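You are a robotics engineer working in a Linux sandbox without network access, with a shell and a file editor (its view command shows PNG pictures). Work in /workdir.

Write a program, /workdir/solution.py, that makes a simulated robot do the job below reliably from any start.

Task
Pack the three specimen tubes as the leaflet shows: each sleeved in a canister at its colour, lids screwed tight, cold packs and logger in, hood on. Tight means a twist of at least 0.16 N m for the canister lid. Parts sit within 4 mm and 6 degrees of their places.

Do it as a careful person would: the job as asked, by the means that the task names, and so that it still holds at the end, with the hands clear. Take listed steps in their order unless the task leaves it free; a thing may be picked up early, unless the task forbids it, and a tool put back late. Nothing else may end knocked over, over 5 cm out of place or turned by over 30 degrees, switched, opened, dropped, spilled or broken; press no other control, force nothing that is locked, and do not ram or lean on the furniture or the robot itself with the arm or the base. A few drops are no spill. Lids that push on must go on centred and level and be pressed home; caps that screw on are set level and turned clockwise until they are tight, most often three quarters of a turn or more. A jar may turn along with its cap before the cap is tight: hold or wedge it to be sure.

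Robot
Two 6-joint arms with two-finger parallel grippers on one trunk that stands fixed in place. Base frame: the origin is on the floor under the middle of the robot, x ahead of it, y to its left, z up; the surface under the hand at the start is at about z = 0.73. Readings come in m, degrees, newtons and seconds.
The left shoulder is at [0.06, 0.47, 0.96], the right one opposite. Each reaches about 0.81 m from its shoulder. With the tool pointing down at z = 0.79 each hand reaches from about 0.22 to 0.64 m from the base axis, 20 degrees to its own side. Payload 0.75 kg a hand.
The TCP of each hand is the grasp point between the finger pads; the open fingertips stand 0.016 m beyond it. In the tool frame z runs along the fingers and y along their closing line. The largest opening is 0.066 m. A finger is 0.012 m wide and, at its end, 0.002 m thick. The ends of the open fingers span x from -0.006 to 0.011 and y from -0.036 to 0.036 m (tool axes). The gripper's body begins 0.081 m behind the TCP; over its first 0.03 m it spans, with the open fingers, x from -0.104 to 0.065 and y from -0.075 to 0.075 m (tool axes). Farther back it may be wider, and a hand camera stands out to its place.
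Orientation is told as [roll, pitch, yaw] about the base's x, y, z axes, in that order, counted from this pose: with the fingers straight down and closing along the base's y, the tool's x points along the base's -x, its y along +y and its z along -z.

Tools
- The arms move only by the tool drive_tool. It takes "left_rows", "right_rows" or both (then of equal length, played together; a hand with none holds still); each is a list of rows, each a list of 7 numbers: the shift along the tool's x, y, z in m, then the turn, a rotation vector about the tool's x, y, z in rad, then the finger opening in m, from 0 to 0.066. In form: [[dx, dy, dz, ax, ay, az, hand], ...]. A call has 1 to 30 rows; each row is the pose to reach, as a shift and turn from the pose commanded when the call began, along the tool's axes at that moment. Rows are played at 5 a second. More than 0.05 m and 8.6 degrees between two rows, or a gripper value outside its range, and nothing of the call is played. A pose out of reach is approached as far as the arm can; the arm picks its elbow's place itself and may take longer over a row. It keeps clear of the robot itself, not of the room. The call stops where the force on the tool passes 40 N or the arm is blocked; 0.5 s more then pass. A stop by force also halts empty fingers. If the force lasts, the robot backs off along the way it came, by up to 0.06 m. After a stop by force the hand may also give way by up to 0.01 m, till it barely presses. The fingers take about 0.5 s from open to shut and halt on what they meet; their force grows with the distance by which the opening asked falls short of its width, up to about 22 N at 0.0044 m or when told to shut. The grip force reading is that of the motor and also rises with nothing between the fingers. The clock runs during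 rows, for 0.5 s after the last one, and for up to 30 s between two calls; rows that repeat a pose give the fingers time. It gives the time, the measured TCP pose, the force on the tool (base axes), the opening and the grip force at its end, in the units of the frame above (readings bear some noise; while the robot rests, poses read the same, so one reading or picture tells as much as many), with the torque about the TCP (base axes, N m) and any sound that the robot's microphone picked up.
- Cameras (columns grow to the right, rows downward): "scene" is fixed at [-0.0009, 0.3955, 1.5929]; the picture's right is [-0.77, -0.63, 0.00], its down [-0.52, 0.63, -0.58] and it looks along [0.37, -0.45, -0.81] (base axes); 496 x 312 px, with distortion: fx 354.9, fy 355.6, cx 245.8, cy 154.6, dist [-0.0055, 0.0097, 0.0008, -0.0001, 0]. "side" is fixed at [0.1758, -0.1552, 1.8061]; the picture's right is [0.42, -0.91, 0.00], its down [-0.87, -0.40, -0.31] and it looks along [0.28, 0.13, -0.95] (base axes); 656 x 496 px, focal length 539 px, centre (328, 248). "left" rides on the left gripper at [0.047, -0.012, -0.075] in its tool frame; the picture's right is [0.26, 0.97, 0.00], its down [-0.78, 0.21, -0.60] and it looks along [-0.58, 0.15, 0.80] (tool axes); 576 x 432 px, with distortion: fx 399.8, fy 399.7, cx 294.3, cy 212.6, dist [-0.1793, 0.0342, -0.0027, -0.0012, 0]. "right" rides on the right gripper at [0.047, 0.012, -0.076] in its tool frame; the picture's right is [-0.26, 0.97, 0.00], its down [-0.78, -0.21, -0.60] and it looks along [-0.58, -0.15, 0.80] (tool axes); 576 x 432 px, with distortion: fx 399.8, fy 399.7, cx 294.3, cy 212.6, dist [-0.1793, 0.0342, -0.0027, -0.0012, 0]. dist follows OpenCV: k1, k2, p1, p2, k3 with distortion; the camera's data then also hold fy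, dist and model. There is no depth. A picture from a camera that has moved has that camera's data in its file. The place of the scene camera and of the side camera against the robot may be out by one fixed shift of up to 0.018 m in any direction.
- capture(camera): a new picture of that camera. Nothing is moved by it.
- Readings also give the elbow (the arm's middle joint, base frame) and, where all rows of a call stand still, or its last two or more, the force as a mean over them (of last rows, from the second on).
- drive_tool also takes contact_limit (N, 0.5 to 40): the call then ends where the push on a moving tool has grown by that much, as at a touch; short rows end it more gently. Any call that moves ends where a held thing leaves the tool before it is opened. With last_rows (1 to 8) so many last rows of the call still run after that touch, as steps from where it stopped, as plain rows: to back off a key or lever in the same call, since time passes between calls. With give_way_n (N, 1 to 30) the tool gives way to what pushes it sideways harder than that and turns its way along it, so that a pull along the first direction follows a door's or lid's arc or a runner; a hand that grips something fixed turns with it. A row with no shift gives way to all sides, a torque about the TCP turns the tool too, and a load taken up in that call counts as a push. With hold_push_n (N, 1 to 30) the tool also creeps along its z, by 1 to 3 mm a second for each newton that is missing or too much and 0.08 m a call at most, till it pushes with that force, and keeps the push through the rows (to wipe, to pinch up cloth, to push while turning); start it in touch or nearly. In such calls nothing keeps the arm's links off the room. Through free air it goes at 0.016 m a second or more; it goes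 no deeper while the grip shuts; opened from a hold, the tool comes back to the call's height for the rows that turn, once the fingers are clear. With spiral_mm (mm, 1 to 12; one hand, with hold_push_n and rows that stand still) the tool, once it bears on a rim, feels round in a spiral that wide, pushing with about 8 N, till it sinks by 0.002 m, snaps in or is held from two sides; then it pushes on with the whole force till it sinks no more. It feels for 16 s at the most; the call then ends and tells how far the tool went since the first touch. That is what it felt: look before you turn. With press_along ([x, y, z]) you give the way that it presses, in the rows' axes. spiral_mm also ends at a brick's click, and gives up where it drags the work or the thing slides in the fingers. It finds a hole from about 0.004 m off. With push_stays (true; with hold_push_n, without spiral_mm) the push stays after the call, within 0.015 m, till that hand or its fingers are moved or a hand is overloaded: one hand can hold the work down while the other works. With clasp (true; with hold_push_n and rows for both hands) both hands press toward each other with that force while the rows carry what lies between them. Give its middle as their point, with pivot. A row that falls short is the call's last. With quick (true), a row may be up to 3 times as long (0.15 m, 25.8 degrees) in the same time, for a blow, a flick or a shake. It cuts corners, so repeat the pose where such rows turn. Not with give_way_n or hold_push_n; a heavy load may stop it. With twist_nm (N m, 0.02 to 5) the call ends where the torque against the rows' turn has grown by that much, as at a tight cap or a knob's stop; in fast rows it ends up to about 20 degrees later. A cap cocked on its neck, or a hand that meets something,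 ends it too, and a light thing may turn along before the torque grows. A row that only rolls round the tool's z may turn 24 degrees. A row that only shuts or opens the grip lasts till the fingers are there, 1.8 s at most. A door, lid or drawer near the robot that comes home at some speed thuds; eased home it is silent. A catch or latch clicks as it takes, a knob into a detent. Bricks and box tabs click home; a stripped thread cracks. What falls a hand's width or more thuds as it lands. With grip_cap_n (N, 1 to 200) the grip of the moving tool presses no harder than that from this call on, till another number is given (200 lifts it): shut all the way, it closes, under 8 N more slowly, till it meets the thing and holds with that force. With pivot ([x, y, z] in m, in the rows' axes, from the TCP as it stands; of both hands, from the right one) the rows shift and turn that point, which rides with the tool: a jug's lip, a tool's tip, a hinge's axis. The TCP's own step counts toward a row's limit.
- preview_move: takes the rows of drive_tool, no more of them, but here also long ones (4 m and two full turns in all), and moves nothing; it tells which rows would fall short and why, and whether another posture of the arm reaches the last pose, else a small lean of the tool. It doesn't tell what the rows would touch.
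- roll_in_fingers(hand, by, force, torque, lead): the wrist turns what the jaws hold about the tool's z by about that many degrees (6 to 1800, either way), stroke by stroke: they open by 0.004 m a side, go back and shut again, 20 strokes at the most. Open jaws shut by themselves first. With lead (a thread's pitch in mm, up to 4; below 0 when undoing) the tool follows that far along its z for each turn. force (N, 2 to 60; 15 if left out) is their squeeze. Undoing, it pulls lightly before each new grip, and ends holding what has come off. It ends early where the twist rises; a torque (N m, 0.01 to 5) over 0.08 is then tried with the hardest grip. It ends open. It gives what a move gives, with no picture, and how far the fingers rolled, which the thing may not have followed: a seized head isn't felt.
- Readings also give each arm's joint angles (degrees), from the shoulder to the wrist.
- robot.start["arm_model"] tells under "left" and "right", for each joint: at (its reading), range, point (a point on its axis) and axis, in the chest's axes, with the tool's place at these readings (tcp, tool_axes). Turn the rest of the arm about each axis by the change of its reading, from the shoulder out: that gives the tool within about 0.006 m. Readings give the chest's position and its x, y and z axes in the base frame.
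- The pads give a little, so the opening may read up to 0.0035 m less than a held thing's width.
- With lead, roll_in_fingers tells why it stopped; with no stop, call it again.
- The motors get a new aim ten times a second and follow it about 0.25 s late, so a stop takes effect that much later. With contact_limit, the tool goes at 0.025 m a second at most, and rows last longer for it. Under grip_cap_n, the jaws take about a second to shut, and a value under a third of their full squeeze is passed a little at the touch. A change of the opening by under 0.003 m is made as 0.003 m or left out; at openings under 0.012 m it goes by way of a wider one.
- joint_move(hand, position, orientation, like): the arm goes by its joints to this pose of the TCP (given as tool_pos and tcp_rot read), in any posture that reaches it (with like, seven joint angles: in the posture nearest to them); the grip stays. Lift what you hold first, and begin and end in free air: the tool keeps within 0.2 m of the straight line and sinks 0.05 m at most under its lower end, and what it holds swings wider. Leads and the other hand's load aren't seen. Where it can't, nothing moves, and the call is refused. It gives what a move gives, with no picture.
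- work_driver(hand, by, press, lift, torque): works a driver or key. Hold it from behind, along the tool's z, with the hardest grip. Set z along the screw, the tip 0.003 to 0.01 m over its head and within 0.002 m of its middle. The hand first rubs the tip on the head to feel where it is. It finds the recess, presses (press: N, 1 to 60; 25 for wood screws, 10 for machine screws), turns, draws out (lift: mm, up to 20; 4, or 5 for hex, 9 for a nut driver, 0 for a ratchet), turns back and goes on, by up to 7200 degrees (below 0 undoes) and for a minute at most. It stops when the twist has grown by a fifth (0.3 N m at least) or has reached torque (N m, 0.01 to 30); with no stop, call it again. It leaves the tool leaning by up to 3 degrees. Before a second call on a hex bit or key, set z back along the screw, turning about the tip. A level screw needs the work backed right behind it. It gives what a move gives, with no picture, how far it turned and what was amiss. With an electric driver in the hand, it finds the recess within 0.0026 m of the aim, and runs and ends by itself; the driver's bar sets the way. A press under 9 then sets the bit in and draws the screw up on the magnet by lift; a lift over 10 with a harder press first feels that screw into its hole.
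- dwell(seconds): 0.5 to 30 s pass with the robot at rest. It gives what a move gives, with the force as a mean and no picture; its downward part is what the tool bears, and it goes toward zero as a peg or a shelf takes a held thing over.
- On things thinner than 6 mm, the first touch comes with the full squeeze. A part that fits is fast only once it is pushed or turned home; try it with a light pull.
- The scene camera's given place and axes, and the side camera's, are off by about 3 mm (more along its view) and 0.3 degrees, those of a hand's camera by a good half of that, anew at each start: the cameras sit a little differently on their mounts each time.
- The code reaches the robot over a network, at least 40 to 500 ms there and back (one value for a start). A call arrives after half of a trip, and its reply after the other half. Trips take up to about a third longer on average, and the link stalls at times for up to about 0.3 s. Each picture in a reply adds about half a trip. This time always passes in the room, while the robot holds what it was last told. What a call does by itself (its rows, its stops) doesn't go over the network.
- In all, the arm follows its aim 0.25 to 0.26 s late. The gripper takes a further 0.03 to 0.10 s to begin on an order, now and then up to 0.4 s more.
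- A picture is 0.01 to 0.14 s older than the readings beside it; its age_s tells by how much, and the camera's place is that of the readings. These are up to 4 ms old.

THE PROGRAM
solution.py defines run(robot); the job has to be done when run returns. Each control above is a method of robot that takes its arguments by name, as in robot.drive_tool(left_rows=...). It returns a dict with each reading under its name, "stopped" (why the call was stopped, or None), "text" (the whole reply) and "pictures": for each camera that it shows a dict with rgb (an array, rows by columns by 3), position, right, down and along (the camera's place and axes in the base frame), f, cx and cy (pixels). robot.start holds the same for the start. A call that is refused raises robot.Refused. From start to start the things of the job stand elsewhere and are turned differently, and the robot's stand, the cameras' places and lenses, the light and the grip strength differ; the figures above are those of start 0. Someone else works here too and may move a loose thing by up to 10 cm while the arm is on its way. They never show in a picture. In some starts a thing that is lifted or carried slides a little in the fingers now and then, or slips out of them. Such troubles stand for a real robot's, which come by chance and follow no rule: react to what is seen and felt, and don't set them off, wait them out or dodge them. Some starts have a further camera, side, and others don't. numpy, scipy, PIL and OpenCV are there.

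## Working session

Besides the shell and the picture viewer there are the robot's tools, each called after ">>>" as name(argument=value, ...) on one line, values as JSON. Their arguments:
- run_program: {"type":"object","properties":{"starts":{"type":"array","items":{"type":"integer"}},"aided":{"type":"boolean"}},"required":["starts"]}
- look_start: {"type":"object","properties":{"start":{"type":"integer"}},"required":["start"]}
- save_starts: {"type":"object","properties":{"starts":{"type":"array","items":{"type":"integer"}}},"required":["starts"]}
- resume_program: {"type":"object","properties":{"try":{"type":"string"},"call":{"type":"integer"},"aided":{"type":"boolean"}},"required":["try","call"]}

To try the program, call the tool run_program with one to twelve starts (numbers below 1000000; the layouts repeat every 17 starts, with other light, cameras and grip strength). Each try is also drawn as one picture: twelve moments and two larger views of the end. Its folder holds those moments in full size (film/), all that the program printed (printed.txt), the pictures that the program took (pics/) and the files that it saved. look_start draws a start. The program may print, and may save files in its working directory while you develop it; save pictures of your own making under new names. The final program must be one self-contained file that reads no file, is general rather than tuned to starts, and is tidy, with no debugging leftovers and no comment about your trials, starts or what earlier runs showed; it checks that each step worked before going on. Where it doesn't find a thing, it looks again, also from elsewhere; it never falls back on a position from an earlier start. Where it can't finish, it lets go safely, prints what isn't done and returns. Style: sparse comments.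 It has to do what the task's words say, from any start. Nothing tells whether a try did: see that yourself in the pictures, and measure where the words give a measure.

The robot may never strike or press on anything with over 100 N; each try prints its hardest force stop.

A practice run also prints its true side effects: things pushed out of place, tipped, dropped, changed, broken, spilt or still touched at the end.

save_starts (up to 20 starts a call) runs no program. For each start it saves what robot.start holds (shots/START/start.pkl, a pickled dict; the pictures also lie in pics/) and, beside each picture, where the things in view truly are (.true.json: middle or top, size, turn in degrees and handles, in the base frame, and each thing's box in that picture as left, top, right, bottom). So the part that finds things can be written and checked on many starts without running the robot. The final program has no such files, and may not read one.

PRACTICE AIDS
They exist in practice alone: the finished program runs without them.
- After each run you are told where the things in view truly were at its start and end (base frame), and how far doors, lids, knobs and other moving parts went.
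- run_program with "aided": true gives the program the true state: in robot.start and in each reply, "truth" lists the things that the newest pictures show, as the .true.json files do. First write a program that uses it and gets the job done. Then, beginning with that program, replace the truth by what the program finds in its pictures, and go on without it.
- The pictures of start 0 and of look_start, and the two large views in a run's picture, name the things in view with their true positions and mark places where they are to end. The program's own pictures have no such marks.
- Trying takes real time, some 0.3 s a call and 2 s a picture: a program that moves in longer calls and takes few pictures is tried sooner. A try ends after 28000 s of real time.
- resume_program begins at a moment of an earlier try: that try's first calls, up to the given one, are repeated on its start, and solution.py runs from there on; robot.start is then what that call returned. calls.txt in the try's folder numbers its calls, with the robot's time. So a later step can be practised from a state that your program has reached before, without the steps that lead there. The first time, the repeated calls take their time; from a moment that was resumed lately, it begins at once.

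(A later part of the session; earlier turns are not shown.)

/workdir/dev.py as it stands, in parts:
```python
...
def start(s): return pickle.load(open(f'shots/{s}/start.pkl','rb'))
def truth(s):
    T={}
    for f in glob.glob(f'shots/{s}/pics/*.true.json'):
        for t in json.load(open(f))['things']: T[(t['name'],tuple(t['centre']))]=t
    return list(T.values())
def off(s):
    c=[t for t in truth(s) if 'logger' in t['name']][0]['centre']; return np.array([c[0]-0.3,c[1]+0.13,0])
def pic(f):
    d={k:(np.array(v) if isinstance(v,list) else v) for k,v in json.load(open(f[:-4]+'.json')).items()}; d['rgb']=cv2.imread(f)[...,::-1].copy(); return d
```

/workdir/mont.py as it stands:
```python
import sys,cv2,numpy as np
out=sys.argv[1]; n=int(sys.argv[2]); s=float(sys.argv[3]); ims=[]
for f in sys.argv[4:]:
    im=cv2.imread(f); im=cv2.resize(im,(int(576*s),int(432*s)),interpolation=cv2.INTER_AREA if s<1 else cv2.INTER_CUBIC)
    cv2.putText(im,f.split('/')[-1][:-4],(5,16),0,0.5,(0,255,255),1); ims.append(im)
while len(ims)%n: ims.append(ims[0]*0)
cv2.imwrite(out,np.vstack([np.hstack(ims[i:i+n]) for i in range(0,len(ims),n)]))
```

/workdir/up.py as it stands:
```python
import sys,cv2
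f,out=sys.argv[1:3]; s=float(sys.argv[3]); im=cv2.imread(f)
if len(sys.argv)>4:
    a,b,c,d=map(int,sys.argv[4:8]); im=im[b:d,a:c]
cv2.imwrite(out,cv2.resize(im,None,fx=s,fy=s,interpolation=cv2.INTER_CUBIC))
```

View /workdir/v/a.png

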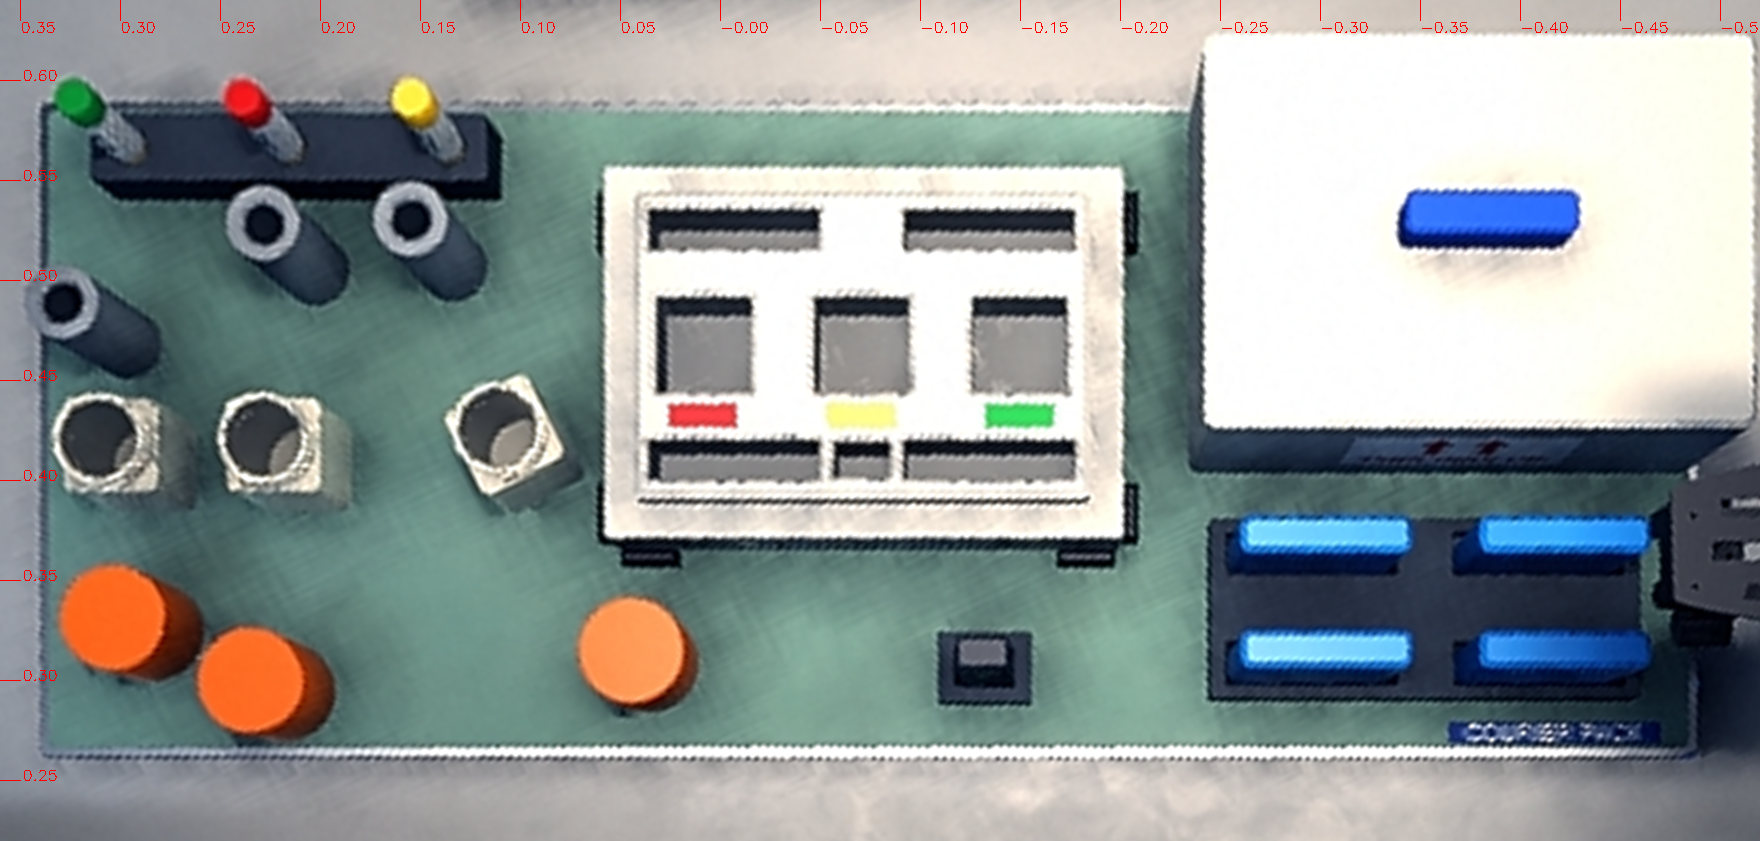

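View /workdir/v/b.png

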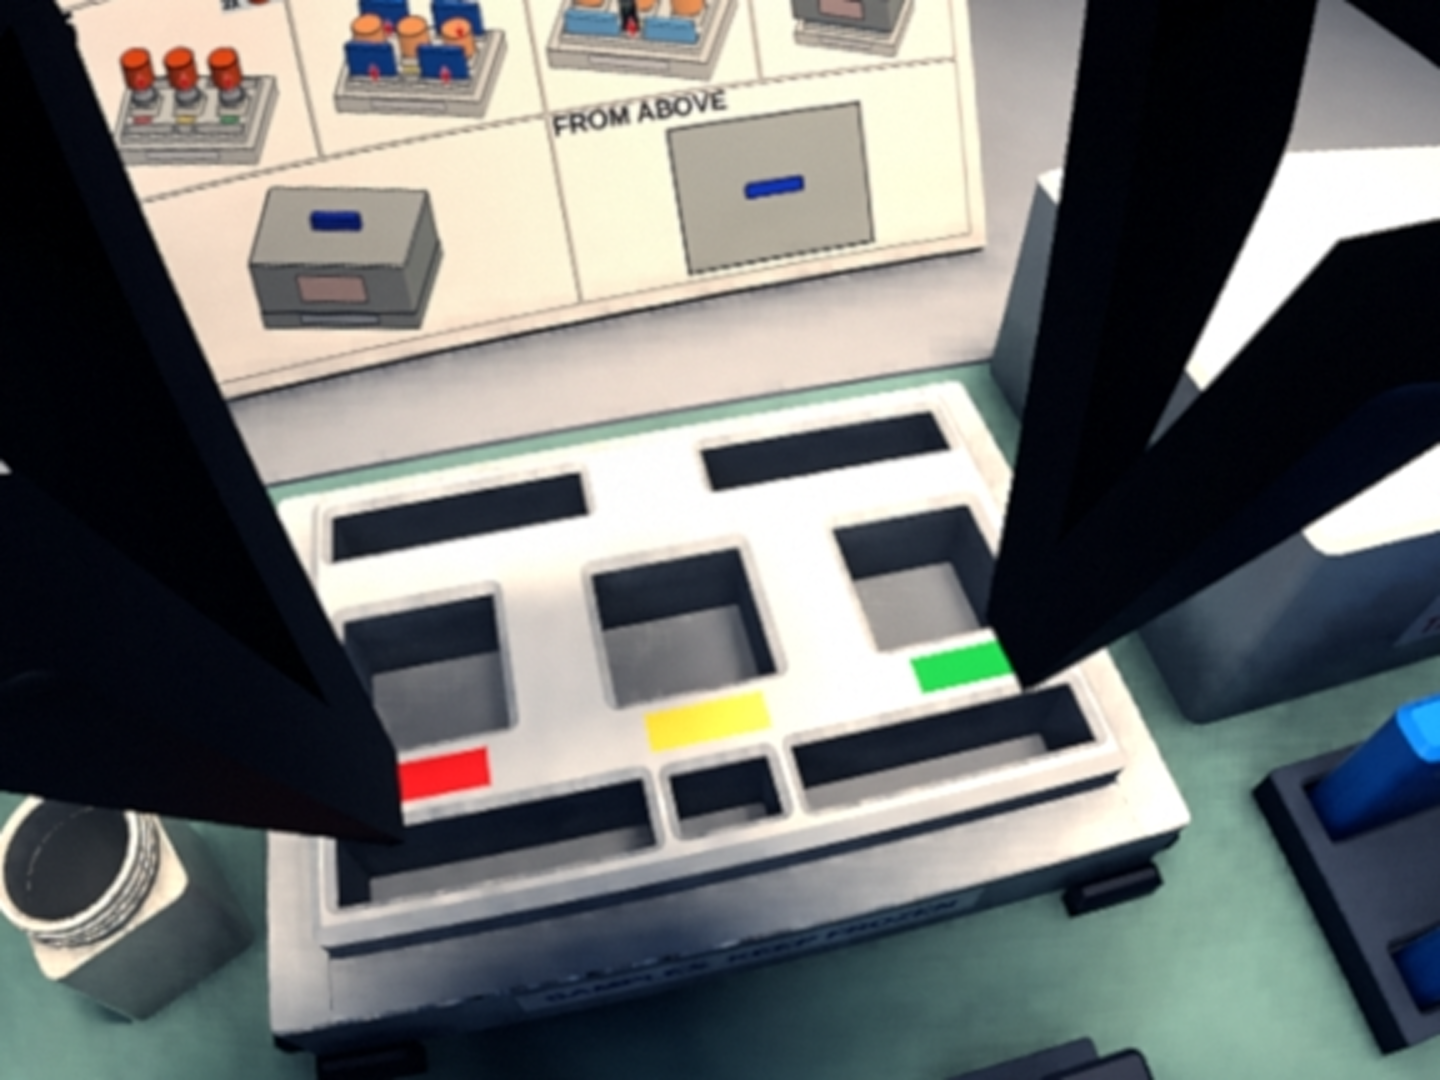

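```bash
cd /workdir; mkdir -p src
cat > src/a_kin.py <<'E'
import math
import numpy as np
import cv2
from scipy.spatial.transform import Rotation

DEG = math.pi / 180
EX, EY, EZ = np.eye(3)


# ---------------------------------------------------------------- geometry

def vec(*a):
    return np.array(a, float)


def unit(v):
    return v / max(np.linalg.norm(v), 1e-12)


def norm(v):
    return float(np.linalg.norm(v))


def rx(a):
    c, s = math.cos(a), math.sin(a)
    return np.array([[1, 0, 0], [0, c, -s], [0, s, c]])


def ry(a):
    c, s = math.cos(a), math.sin(a)
    return np.array([[c, 0, s], [0, 1, 0], [-s, 0, c]])


def rz(a):
    c, s = math.cos(a), math.sin(a)
    return np.array([[c, -s, 0], [s, c, 0], [0, 0, 1]])


def rot(v):
    return cv2.Rodrigues(np.asarray(v, float))[0]


def rotvec(R):
    return Rotation.from_matrix(R).as_rotvec()


def wrap(a, period=2 * math.pi):
    return (a + period / 2) % period - period / 2


def pose(p=(0, 0, 0), R=None):
    T = np.eye(4)
    T[:3, 3] = p
    if R is not None:
        T[:3, :3] = R
    return T


def inv(T):
    return pose(-T[:3, :3].T @ T[:3, 3], T[:3, :3].T)


def apply(T, pts):
    return np.asarray(pts) @ T[:3, :3].T + T[:3, 3]


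def shifted(T, d):
    return pose(T[:3, 3] + d, T[:3, :3])


def nudged(T, d):
    """T shifted by d[:3] and turned by d[3:] about its own origin, in world axes."""
    return pose(T[:3, 3] + d[:3], rot(d[3:]) @ T[:3, :3])


def gap(A, B):
    """The nudge that takes B to A."""
    return np.r_[A[:3, 3] - B[:3, 3], rotvec(A[:3, :3] @ B[:3, :3].T)]


def turned(T, centre, R):
    return pose(centre + R @ (T[:3, 3] - centre), R @ T[:3, :3])


# ---------------------------------------------------------------- arm kinematics

HANDS = ('left', 'right')
OTHER = {'left': 'right', 'right': 'left'}
SIDE = {'left': 1, 'right': -1}
DOWN = np.diag([-1.0, 1, -1])
FLANGE = np.array([[0.0, 0, 1], [0, 1, 0], [-1, 0, 0]])
UPPER, FORE, TOOL = vec(0.06, 0, 0.3), 0.3, 0.1998
UPPER_LEN, UPPER_LEAN = norm(UPPER), math.atan2(0.06, 0.3)
Q_LOW = vec(-175, -104, -88, -175, -105, -175) * DEG
Q_HIGH = vec(175, 70, 88, 175, 126, 175) * DEG


def shoulder(hand):
    return vec(0.06, 0.47 * SIDE[hand], 0.96)


def from_rpy(rpy):
    r, p, y = np.asarray(rpy) * DEG
    return rz(y) @ ry(p) @ rx(r) @ DOWN


def to_rpy(R):
    return Rotation.from_matrix(R @ DOWN).as_euler('xyz', degrees=True)


def from_readings(hand, angles):
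    a, m = np.asarray(angles, float), -SIDE[hand]
    return vec(m * a[0], a[1], a[3] - 90, m * a[4], a[5], m * a[6]) * DEG


def to_readings(hand, q):
    a, m = q / DEG, -SIDE[hand]
    return [m * a[0], a[1], 0.0, a[2] + 90, m * a[3], a[4], m * a[5]]


def chain(hand, q):
    """Tool pose, and a point on each joint's axis with that axis."""
    s = shoulder(hand)
    R1 = rz(q[0])
    R2 = R1 @ ry(q[1])
    R3 = R2 @ ry(q[2])
    R4 = R3 @ rx(q[3])
    R5 = R4 @ ry(q[4])
    R = R5 @ rx(q[5]) @ FLANGE
    elbow = s + R2 @ UPPER
    wrist = elbow + FORE * R3[:, 0]
    points = np.array([s, s, elbow, wrist, wrist, wrist])
    axes = np.array([EZ, R1[:, 1], R1[:, 1], R3[:, 0], R4[:, 1], R5[:, 0]])
    return pose(wrist + TOOL * R[:, 2], R), points, axes


def fk(hand, q):
    return chain(hand, q)[0]


def jacobian(hand, q):
    T, points, axes = chain(hand, q)
    return np.vstack([np.cross(axes, T[:3, 3] - points).T, axes.T])


def stretch(hand, T):
    return norm(T[:3, 3] - TOOL * T[:3, 2] - shoulder(hand))


def ik(hand, T, near=None):
    """Joint angles for T with the elbow up (None out of reach); not checked against the joints' ranges."""
    w = T[:3, 3] - TOOL * T[:3, 2] - shoulder(hand)
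    d = norm(w)
    if not 0.12 < d < UPPER_LEN + FORE:
        return None
    q1 = math.atan2(w[1], w[0])
    lift = math.acos((UPPER_LEN ** 2 + d * d - FORE ** 2) / (2 * UPPER_LEN * d))
    bend = math.acos((d * d - UPPER_LEN ** 2 - FORE ** 2) / (2 * UPPER_LEN * FORE))
    q2 = math.atan2(math.hypot(w[0], w[1]), w[2]) - lift - UPPER_LEAN
    q3 = bend + UPPER_LEAN - math.pi / 2
    M = (rz(q1) @ ry(q2 + q3)).T @ T[:3, :3] @ FLANGE.T
    q5 = math.acos(min(1.0, max(-1.0, M[0, 0])))
    q = vec(q1, q2, q3, math.atan2(M[1, 0], -M[2, 0]), q5, math.atan2(M[0, 1], M[0, 2]))
    if near is not None:
        flip = q * vec(1, 1, 1, 1, -1, 1) + vec(0, 0, 0, math.pi, 0, math.pi)
        q = min((near + wrap(c - near) for c in (q, flip)), key=lambda c: norm(c - near))
    return q


def in_range(q, margin=0.0):
    return q is not None and bool(np.all(q > Q_LOW + margin) and np.all(q < Q_HIGH - margin))


def leaning(heading, tilt, roll=0.0):
    """Tool axes with the fingers pointing toward heading, tilt off the vertical."""
    return rz(heading) @ ry(-tilt) @ DOWN @ rz(roll)
E
cat > t.py <<'E'
exec(open('src/a_kin.py').read())
import pickle
np.set_printoptions(precision=4,suppress=True,linewidth=170)
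L=pickle.load(open('runs/002_start0/log.pkl','rb'))
for n,k,r in L:
    if n=='joint_move':
        h=k['hand']; q=from_readings(h,r[h+'_joint angles']); T=pose(r[h+'_tool_pos'],from_rpy(r[h+'_tcp_rot']))
        qc=ik(h,pose(k['position'],from_rpy(k['orientation'])))
        print(h,gap(fk(h,q),T)*[1e3,1e3,1e3,57,57,57],((ik(h,T)-q)/DEG).round(2),((ik(h,T)-qc)/DEG).round(2))
    if n=='capture' and k['camera'] in HANDS:
        d=r['pictures'][k['camera']]; C=pose(d['position'],np.array([d['right'],d['down'],d['along']]).T); M=inv(T)@C; print('     ',M[:3,3],M[:3,2],list(r.keys()))
E
python3 t.py
```

```text
left [ 0.8321 -0.0913  0.4657 -0.0288 -0.0862 -0.0576] [-0.01 -0.08  0.16  0.02  0.01 -0.07] [-0.05  0.76  0.18 -0.18 -0.05 -0.01]
      [-0.0014 -0.5455 -0.0354] [-0.5742 -0.1669  0.8017] ['stopped', 'text', 'taken', 'truth', 'pictures']
right [-0.2567  0.214  -0.8623  0.0004  0.0941 -0.0062] [-0.01 -0.12  0.06 -0.06 -0.02 -0.01] [ 0.04  0.42  0.86 -0.06 -0.15  0.23]
      [ 0.047  0.012 -0.075] [-0.5763 -0.1507  0.8033] ['stopped', 'text', 'taken', 'truth', 'pictures']
      [ 0.0469  0.012  -0.075 ] [-0.5765 -0.1505  0.8032] ['stopped', 'text', 'taken', 'truth', 'pictures']
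      [ 0.0469  0.0121 -0.075 ] [-0.5766 -0.1504  0.8031] ['stopped', 'text', 'taken', 'truth', 'pictures']
      [ 0.0469  0.0121 -0.075 ] [-0.5767 -0.1504  0.8031] ['stopped', 'text', 'taken', 'truth', 'pictures']
right [ 0.1922  0.1126  0.0991 -0.04    0.0911 -0.0052] [-0.01 -0.09  0.13  0.   -0.14 -0.01] [ 0.11  1.18 -0.02  0.    0.13  0.21]
      [ 0.0471  0.0117 -0.0745] [-0.5758 -0.1521  0.8033] ['stopped', 'text', 'taken', 'truth', 'pictures']
right [ 0.488   0.3116 -0.0179 -0.0307  0.0356  0.0017] [-0.03 -0.13  0.15  0.02 -0.07 -0.03] [ 0.09  1.05  0.11 -0.18  0.    0.59]
      [ 0.0477  0.0122 -0.0749] [-0.5777 -0.1508  0.8022] ['stopped', 'text', 'taken', 'truth', 'pictures']
right [ 0.0456  0.5726  0.0981  0.0693 -0.0089  0.1031] [-0.03 -0.04  0.08 -0.04  0.02  0.1 ] [ 0.1   0.31  0.83 -0.24  0.32  0.02]
      [ 0.0472  0.0119 -0.0746] [-0.5793 -0.1522  0.8009] ['stopped', 'text', 'taken', 'truth', 'pictures']
right [ 0.1463  0.3127 -0.0371  0.0034  0.0159  0.0065] [-0.03 -0.05  0.08 -0.01 -0.04 -0.02] [-0.07  1.36  1.32 -0.11 -0.6  -0.26]
      [ 0.047   0.0124 -0.0751] [-0.5767 -0.1508  0.803 ] ['stopped', 'text', 'taken', 'truth', 'pictures']
right [0.3696 0.2068 0.1381 0.0002 0.0868 0.0188] [-0.03 -0.13  0.13 -0.01 -0.09 -0.01] [ 0.1   1.02 -0.15 -0.11  0.25  0.12]
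      [ 0.0471  0.012  -0.0747] [-0.5757 -0.1513  0.8035] ['stopped', 'text', 'taken', 'truth', 'pictures']
left [ 0.1898  0.0086 -0.5747  0.0664  0.1343  0.028 ] [-0.02 -0.16  0.14  0.02 -0.13  0.  ] [ 0.04  0.14  1.04 -0.08  0.07  0.36]
      [ 0.0469 -0.0129 -0.0759] [-0.5751  0.1545  0.8033] ['stopped', 'text', 'taken', 'truth', 'pictures']
left [ 0.4497 -0.1778 -0.1566  0.022   0.0555 -0.0451] [-0.02 -0.12  0.17  0.02 -0.11 -0.08] [ 0.21  0.21  0.03 -0.08  0.2   0.35]
      [ 0.0471 -0.013  -0.0754] [-0.5763  0.1537  0.8026] ['stopped', 'text', 'taken', 'truth', 'pictures']
left [ 0.0714 -0.4721 -0.5141 -0.0189  0.0485 -0.1256] [ 0.03 -0.12  0.12  0.04 -0.03 -0.11] [ 0.09  0.32  0.99 -0.16 -0.25 -0.05]
      [ 0.0473 -0.0127 -0.0761] [-0.576   0.1536  0.8029] ['stopped', 'text', 'taken', 'truth', 'pictures']
left [ 0.392  -0.0609 -0.1318  0.0163  0.0714 -0.0631] [-0.02 -0.18  0.32  0.02 -0.21 -0.08] [ 0.05  0.25  1.18 -0.18 -0.4  -0.12]
      [ 0.0468 -0.0129 -0.0765] [-0.5751  0.1536  0.8036] ['stopped', 'text', 'taken', 'truth', 'pictures']
left [ 0.7612 -0.3253  0.3256 -0.0067 -0.0811 -0.0243] [-0.   -0.04  0.14 -0.05 -0.03  0.01] [ 0.38  1.26 -0.07 -0.15  0.29  0.59]
      [ 0.0475 -0.0129 -0.0759] [-0.5764  0.1544  0.8025] ['stopped', 'text', 'taken', 'truth', 'pictures']
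      [ 0.0476 -0.0128 -0.0759] [-0.5765  0.1543  0.8024] ['stopped', 'text', 'taken', 'truth', 'pictures']
      [ 0.0477 -0.0128 -0.0759] [-0.5765  0.1542  0.8024] ['stopped', 'text', 'taken', 'truth', 'pictures']
left [-0.0481 -0.0418 -0.2877  0.0483  0.2093 -0.0577] [ 0.04 -0.15  0.07 -0.03 -0.13 -0.01] [-0.1   0.89  0.78 -0.23 -0.19 -0.05]
      [ 0.0471 -0.0127 -0.0762] [-0.5747  0.1548  0.8036] ['stopped', 'text', 'taken', 'truth', 'pictures']
```

```bash
cd /workdir; cat > probe.py <<'E'
import pickle,time
def run(robot):
    log=[]
    def do(name,**k):
        t=time.time()
        try: r=getattr(robot,name)(**k)
        except robot.Refused as e:
            print(name,k,'REFUSED',e); return None
        r=dict(r); r.pop('truth',None)
        log.append((name,k,r,time.time()-t)); return r
    def jm(h,T): return do('joint_move',hand=h,position=T[:3,3].tolist(),orientation=to_rpy(T[:3,:3]).tolist())
    c=[t for t in robot.start['truth'] if 'logger' in t['name']][0]['centre']; o=vec(c[0]-0.3,c[1]+0.13,0)
    rng=np.random.default_rng(int(abs(robot.start['left_tool_pos'][0])*1e4))
    park={h:pose((0.27,0.45*SIDE[h],1.02),DOWN) for h in HANDS}
    for h in HANDS: jm(h,park[h])
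    for h in HANDS:
        n=0; prev=None
        CP=vec(0.047,-0.012*SIDE[h],-0.075); CA=vec(-0.576,0.152*SIDE[h],0.803)
        while n<20:
            tgt=vec(0.46,-0.07,0.775)+o+rng.normal(size=3)*[0.02,0.04,0]
            if n>=15: tgt=vec(*([0.5,0.22,0.75] if h=='left' else [0.32,-0.3,0.75]))+o+rng.normal(size=3)*[0.03,0.05,0]
            s=shoulder(h); hd=math.atan2(tgt[1]-s[1],tgt[0]-s[0])+rng.normal()*0.5
            R=leaning(hd,rng.uniform(-0.5,0.85),rng.uniform(-1.3,1.3))
            d=rng.uniform(0.16,0.36)
            a=R@unit(CA+vec(0.2,0,0.15)); p=tgt-a*d-R@CP
            T=pose(p,R); q=ik(h,T)
            if not in_range(q,0.15) or stretch(h,T)>0.598 or p[2]<0.9 or p[2]>1.05 or q[4]<0.3 or abs(q[3])>1.4 or p[0]>0.5+o[0] or p[0]<0.22: continue
            if jm(h,T) is None: continue
            do('dwell',seconds=0.5); do('capture',camera=h); n+=1
        jm(h,park[h])
    do('capture',camera='side');do('capture',camera='scene')
    for yaw,w in((0,0.066),(-45,0.066),(-90,0.066),(-90,0.02),(-135,0.02),(90,0.04)):
        if jm('left',pose((0.33,0.17,0.96),rz(yaw*DEG)@DOWN)) is None: continue
        do('drive_tool',left_rows=[[0,0,0,0,0,0,w]])
        if yaw==0: jm('right',pose((0.33,-0.02,0.97),leaning(math.pi/2,45*DEG)))
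        do('dwell',seconds=0.5); do('capture',camera='right'); do('capture',camera='left')
    jm('left',park['left'])
    jm('right',pose((0.3,-0.3,0.97),DOWN))
    for d in ([-0.05,0,0],[0.05,0,0],[0,0.05,0],[0,-0.05,0]):
        do('drive_tool',right_rows=[[d[0]*i,d[1]*i,0,0,0,0,0.066] for i in range(1,5)]); do('dwell',seconds=0.5)
    for ax in range(3):
      for sg in (1,1,1,1,1,1,-1,-1,-1,-1,-1,-1,-1,-1):
        row=[0,0,0,0,0,0,0.066]; row[ax]=sg*0.0015
        do('drive_tool',right_rows=[row]*2)
    pickle.dump((o,log),open('log.pkl','wb'))
    for n in set(l[0] for l in log): print(n,np.mean([l[3] for l in log if l[0]==n]))
E
cat src/a_kin.py probe.py > solution.py
```

```text
(no output)
```

>>> run_program(starts=[0,3,8,16], aided=true)

```text
start 0: the program ran to its end; ended at 272 s after 209 calls; force stops 0; side effects: none; picture: runs/003_start0/film.png
truly, at the start (base frame, m): square canister middle [0.405, 0.3, 0.771], turned -90.0 degrees; absorbent sleeve middle [0.468, 0.313, 0.776], turned -30.0 degrees; red capped specimen tube middle [0.56, 0.22, 0.786], turned -90.0 degrees; square canister middle [0.405, 0.22, 0.771], turned -90.0 degrees; absorbent sleeve middle [0.506, 0.216, 0.776], turned 169.0 degrees; yellow capped specimen tube middle [0.56, 0.14, 0.786], turned -90.0 degrees; square canister middle [0.41, 0.106, 0.771], turned 117.0 degrees; absorbent sleeve middle [0.508, 0.145, 0.776], turned -124.0 degrees; green capped specimen tube middle [0.56, 0.3, 0.786], turned -90.0 degrees; slim cold pack middle [0.302, -0.413, 0.775], turned -90.0 degrees; slim cold pack middle [0.302, -0.297, 0.775], turned -90.0 degrees; slim cold pack middle [0.358, -0.413, 0.775], turned -90.0 degrees; slim cold pack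 middle [0.358, -0.297, 0.775], turned -90.0 degrees; temperature logger middle [0.3, -0.13, 0.776], turned -90.0 degrees; shipper hood middle [0.495, -0.365, 0.801], turned -90.0 degrees; canister lid middle [0.32, 0.3, 0.763], turned -90.0 degrees
truly, at the end (base frame, m): square canister middle [0.405, 0.3, 0.771], turned -90.0 degrees; absorbent sleeve middle [0.468, 0.313, 0.776], turned -30.0 degrees; red capped specimen tube middle [0.56, 0.22, 0.786], turned -90.0 degrees; square canister middle [0.405, 0.22, 0.771], turned -90.0 degrees; absorbent sleeve middle [0.506, 0.216, 0.776], turned 169.0 degrees; yellow capped specimen tube middle [0.56, 0.14, 0.786], turned -90.0 degrees; square canister middle [0.41, 0.106, 0.771], turned 117.0 degrees; absorbent sleeve middle [0.508, 0.145, 0.776], turned -124.0 degrees; green capped specimen tube middle [0.56, 0.3, 0.786], turned -90.0 degrees; slim cold pack middle [0.302, -0.413, 0.775], turned -90.0 degrees; slim cold pack middle [0.302, -0.297, 0.775], turned -90.0 degrees; slim cold pack middle [0.358, -0.413, 0.775], turned -90.0 degrees; slim cold pack middle [0.358, -0.297, 0.775], turned -90.0 degrees; temperature logger middle [0.3, -0.13, 0.776], turned -90.0 degrees; shipper hood middle [0.495, -0.365, 0.801], turned -90.0 degrees; canister lid middle [0.32, 0.3, 0.763], turned -90.0 degrees
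drive_tool 1.353041479220757
dwell 1.4407090997695924
capture 1.5678344832526312
joint_move 2.390121059597663

start 3: the program ran to its end; ended at 239 s after 209 calls; force stops 0; side effects: none; picture: runs/003_start3/film.png
truly, at the start (base frame, m): square canister middle [0.461, 0.318, 0.769], turned 161.0 degrees; absorbent sleeve middle [0.562, 0.362, 0.747], turned 177.0 degrees; red capped specimen tube middle [0.61, 0.17, 0.786], turned -90.0 degrees; square canister middle [0.437, 0.205, 0.771], turned -72.0 degrees; absorbent sleeve middle [0.505, 0.216, 0.776], turned -25.0 degrees; yellow capped specimen tube middle [0.61, 0.09, 0.786], turned -90.0 degrees; square canister middle [0.457, 0.123, 0.771], turned 124.0 degrees; absorbent sleeve middle [0.535, 0.09, 0.776], turned -90.0 degrees; green capped specimen tube middle [0.61, 0.25, 0.786], turned -90.0 degrees; slim cold pack middle [0.409, -0.598, 0.739], turned -157.0 degrees; slim cold pack middle [0.352, -0.347, 0.775], turned -90.0 degrees; slim cold pack middle [0.408, -0.463, 0.775], turned -90.0 degrees; slim cold pack middle [0.408, -0.347, 0.775], turned -90.0 degrees; temperature logger middle [0.35, -0.18, 0.776], turned -90.0 degrees; shipper hood middle [0.545, -0.415, 0.801], turned -90.0 degrees; canister lid middle [0.329, 0.273, 0.763], turned 132.0 degrees
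truly, at the end (base frame, m): square canister middle [0.461, 0.318, 0.769], turned 161.0 degrees; absorbent sleeve middle [0.562, 0.362, 0.747], turned 177.0 degrees; red capped specimen tube middle [0.61, 0.17, 0.786], turned -90.0 degrees; square canister middle [0.437, 0.205, 0.771], turned -72.0 degrees; absorbent sleeve middle [0.505, 0.216, 0.776], turned -25.0 degrees; yellow capped specimen tube middle [0.61, 0.09, 0.786], turned -90.0 degrees; square canister middle [0.457, 0.123, 0.771], turned 124.0 degrees; absorbent sleeve middle [0.535, 0.09, 0.776], turned -90.0 degrees; green capped specimen tube middle [0.61, 0.25, 0.786], turned -90.0 degrees; slim cold pack middle [0.409, -0.598, 0.739], turned -157.0 degrees; slim cold pack middle [0.352, -0.347, 0.775], turned -90.0 degrees; slim cold pack middle [0.408, -0.463, 0.775], turned -90.0 degrees; slim cold pack middle [0.408, -0.347, 0.775], turned -90.0 degrees; temperature logger middle [0.35, -0.18, 0.776], turned -90.0 degrees; shipper hood middle [0.545, -0.415, 0.801], turned -90.0 degrees; canister lid middle [0.329, 0.273, 0.763], turned 132.0 degrees
joint_move 2.2406500195557215
dwell 1.407153115272522
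capture 1.4601703219943576
drive_tool 1.2486957953526423

start 8: the program ran to its end; ended at 252 s after 209 calls; force stops 0; side effects: none; picture: runs/003_start8/film.png
truly, at the start (base frame, m): square canister middle [0.455, 0.4, 0.771], turned -90.0 degrees; absorbent sleeve middle [0.518, 0.503, 0.747], turned 175.0 degrees; red capped specimen tube middle [0.61, 0.32, 0.786], turned -90.0 degrees; square canister middle [0.466, 0.309, 0.771], turned -74.0 degrees; absorbent sleeve middle [0.533, 0.349, 0.776], turned 157.0 degrees; yellow capped specimen tube middle [0.61, 0.24, 0.786], turned -90.0 degrees; square canister middle [0.429, 0.222, 0.771], turned -22.0 degrees; absorbent sleeve middle [0.542, 0.214, 0.776], turned 136.0 degrees; green capped specimen tube middle [0.61, 0.4, 0.786], turned -90.0 degrees; slim cold pack middle [0.316, -0.311, 0.771], turned 103.0 degrees; slim cold pack middle [0.27, -0.185, 0.739], turned 94.0 degrees; slim cold pack middle [0.408, -0.313, 0.775], turned -90.0 degrees; slim cold pack middle [0.408, -0.197, 0.775], turned -90.0 degrees; temperature logger middle [0.35, -0.03, 0.776], turned -90.0 degrees; shipper hood middle [0.545, -0.265, 0.801], turned -90.0 degrees; canister lid middle [0.36, 0.417, 0.763], turned 160.0 degrees
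truly, at the end (base frame, m): square canister middle [0.455, 0.4, 0.771], turned -90.0 degrees; absorbent sleeve middle [0.518, 0.503, 0.747], turned 175.0 degrees; red capped specimen tube middle [0.61, 0.32, 0.786], turned -90.0 degrees; square canister middle [0.466, 0.309, 0.771], turned -74.0 degrees; absorbent sleeve middle [0.533, 0.349, 0.776], turned 157.0 degrees; yellow capped specimen tube middle [0.61, 0.24, 0.786], turned -90.0 degrees; square canister middle [0.429, 0.222, 0.771], turned -22.0 degrees; absorbent sleeve middle [0.542, 0.214, 0.776], turned 136.0 degrees; green capped specimen tube middle [0.61, 0.4, 0.786], turned -90.0 degrees; slim cold pack middle [0.316, -0.311, 0.771], turned 103.0 degrees; slim cold pack middle [0.27, -0.185, 0.739], turned 94.0 degrees; slim cold pack middle [0.408, -0.313, 0.775], turned -90.0 degrees; slim cold pack middle [0.408, -0.197, 0.775], turned -90.0 degrees; temperature logger middle [0.35, -0.03, 0.776], turned -90.0 degrees; shipper hood middle [0.545, -0.265, 0.801], turned -90.0 degrees; canister lid middle [0.36, 0.417, 0.763], turned 160.0 degrees
drive_tool 1.3283478159170885
joint_move 2.186581013337621
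dwell 1.395340600013733
capture 1.5847450538917824

start 16: the program ran to its end; ended at 271 s after 209 calls; force stops 0; side effects: none; picture: runs/003_start16/film.png
truly, at the start (base frame, m): square canister middle [0.505, 0.35, 0.771], turned -90.0 degrees; absorbent sleeve middle [0.57, 0.366, 0.776], turned -106.0 degrees; red capped specimen tube middle [0.66, 0.27, 0.786], turned -90.0 degrees; square canister middle [0.505, 0.27, 0.771], turned -90.0 degrees; absorbent sleeve middle [0.599, 0.26, 0.776], turned -59.0 degrees; yellow capped specimen tube middle [0.66, 0.19, 0.786], turned -90.0 degrees; square canister middle [0.505, 0.19, 0.771], turned -90.0 degrees; absorbent sleeve middle [0.566, 0.148, 0.776], turned 96.0 degrees; green capped specimen tube middle [0.66, 0.35, 0.786], turned -90.0 degrees; slim cold pack middle [0.402, -0.363, 0.775], turned -90.0 degrees; slim cold pack middle [0.402, -0.247, 0.775], turned -90.0 degrees; slim cold pack middle [0.458, -0.363, 0.775], turned -90.0 degrees; slim cold pack middle [0.458, -0.247, 0.775], turned -90.0 degrees; temperature logger middle [0.4, -0.08, 0.776], turned -90.0 degrees; shipper hood middle [0.595, -0.315, 0.801], turned -90.0 degrees; canister lid middle [0.42, 0.35, 0.763], turned -90.0 degrees
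truly, at the end (base frame, m): square canister middle [0.505, 0.35, 0.771], turned -90.0 degrees; absorbent sleeve middle [0.57, 0.366, 0.776], turned -106.0 degrees; red capped specimen tube middle [0.66, 0.27, 0.786], turned -90.0 degrees; square canister middle [0.505, 0.27, 0.771], turned -90.0 degrees; absorbent sleeve middle [0.599, 0.26, 0.776], turned -59.0 degrees; yellow capped specimen tube middle [0.66, 0.19, 0.786], turned -90.0 degrees; square canister middle [0.505, 0.19, 0.771], turned -90.0 degrees; absorbent sleeve middle [0.566, 0.148, 0.776], turned 96.0 degrees; green capped specimen tube middle [0.66, 0.35, 0.786], turned -90.0 degrees; slim cold pack middle [0.402, -0.363, 0.775], turned -90.0 degrees; slim cold pack middle [0.402, -0.247, 0.775], turned -90.0 degrees; slim cold pack middle [0.458, -0.363, 0.775], turned -90.0 degrees; slim cold pack middle [0.458, -0.247, 0.775], turned -90.0 degrees; temperature logger middle [0.4, -0.08, 0.776], turned -90.0 degrees; shipper hood middle [0.595, -0.315, 0.801], turned -90.0 degrees; canister lid middle [0.42, 0.35, 0.763], turned -90.0 degrees
joint_move 2.5075899879887418
dwell 1.5311834716796875
drive_tool 1.3006333066866949
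capture 1.6208891559530187
```

```bash
cd /workdir; ls runs; tail -n 5 runs/*/printed.txt | cut -c1-200 | tail -32; ls -la --time-style=full-iso runs/*/log.pkl
```

```text
002_start0
003_start0
003_start16
003_start3
003_start8
==> runs/002_start0/printed.txt <==
right_grip_force: 0.1
right_joint angles: [4.8, -20.4, 0.0, 123.2, 0.0, 78.4, 4.8]
right_elbow: [0.0118, -0.4741, 1.2619]
chest position: [0.0, -0.0001, 0.96]
chest axes: [[1.0, 0.0, 0.0], [0.0, 1.0, 0.0], [0.0, 0.0, 1.0]]

==> runs/003_start0/printed.txt <==
drive_tool 1.353041479220757
dwell 1.4407090997695924
capture 1.5678344832526312
joint_move 2.390121059597663

==> runs/003_start16/printed.txt <==
joint_move 2.5075899879887418
dwell 1.5311834716796875
drive_tool 1.3006333066866949
capture 1.6208891559530187

==> runs/003_start3/printed.txt <==
joint_move 2.2406500195557215
dwell 1.407153115272522
capture 1.4601703219943576
drive_tool 1.2486957953526423

==> runs/003_start8/printed.txt <==
drive_tool 1.3283478159170885
joint_move 2.186581013337621
dwell 1.395340600013733
capture 1.5847450538917824
-rw-r--r-- 1 agent agent 15002380 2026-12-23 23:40:15.209034497 +0000 runs/002_start0/log.pkl
-rw-r--r-- 1 agent agent 40568384 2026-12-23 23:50:37.221057231 +0000 runs/003_start0/log.pkl
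-rw-r--r-- 1 agent agent 40569214 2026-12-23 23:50:44.993057515 +0000 runs/003_start16/log.pkl
-rw-r--r-- 1 agent agent 40569552 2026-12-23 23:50:16.265056465 +0000 runs/003_start3/log.pkl
-rw-r--r-- 1 agent agent 40568771 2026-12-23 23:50:25.285056795 +0000 runs/003_start8/log.pkl
```

```bash
cd /workdir
P=runs/003_start0/pics; ls $P/*.png | wc -l; python3 mont.py v/a.png 3 1 $(ls $P/*right.png | tail -6); python3 mont.py v/b.png 4 0.72 $(ls $P/*right.png | sed -n 2,17p)
```

```text
58
```

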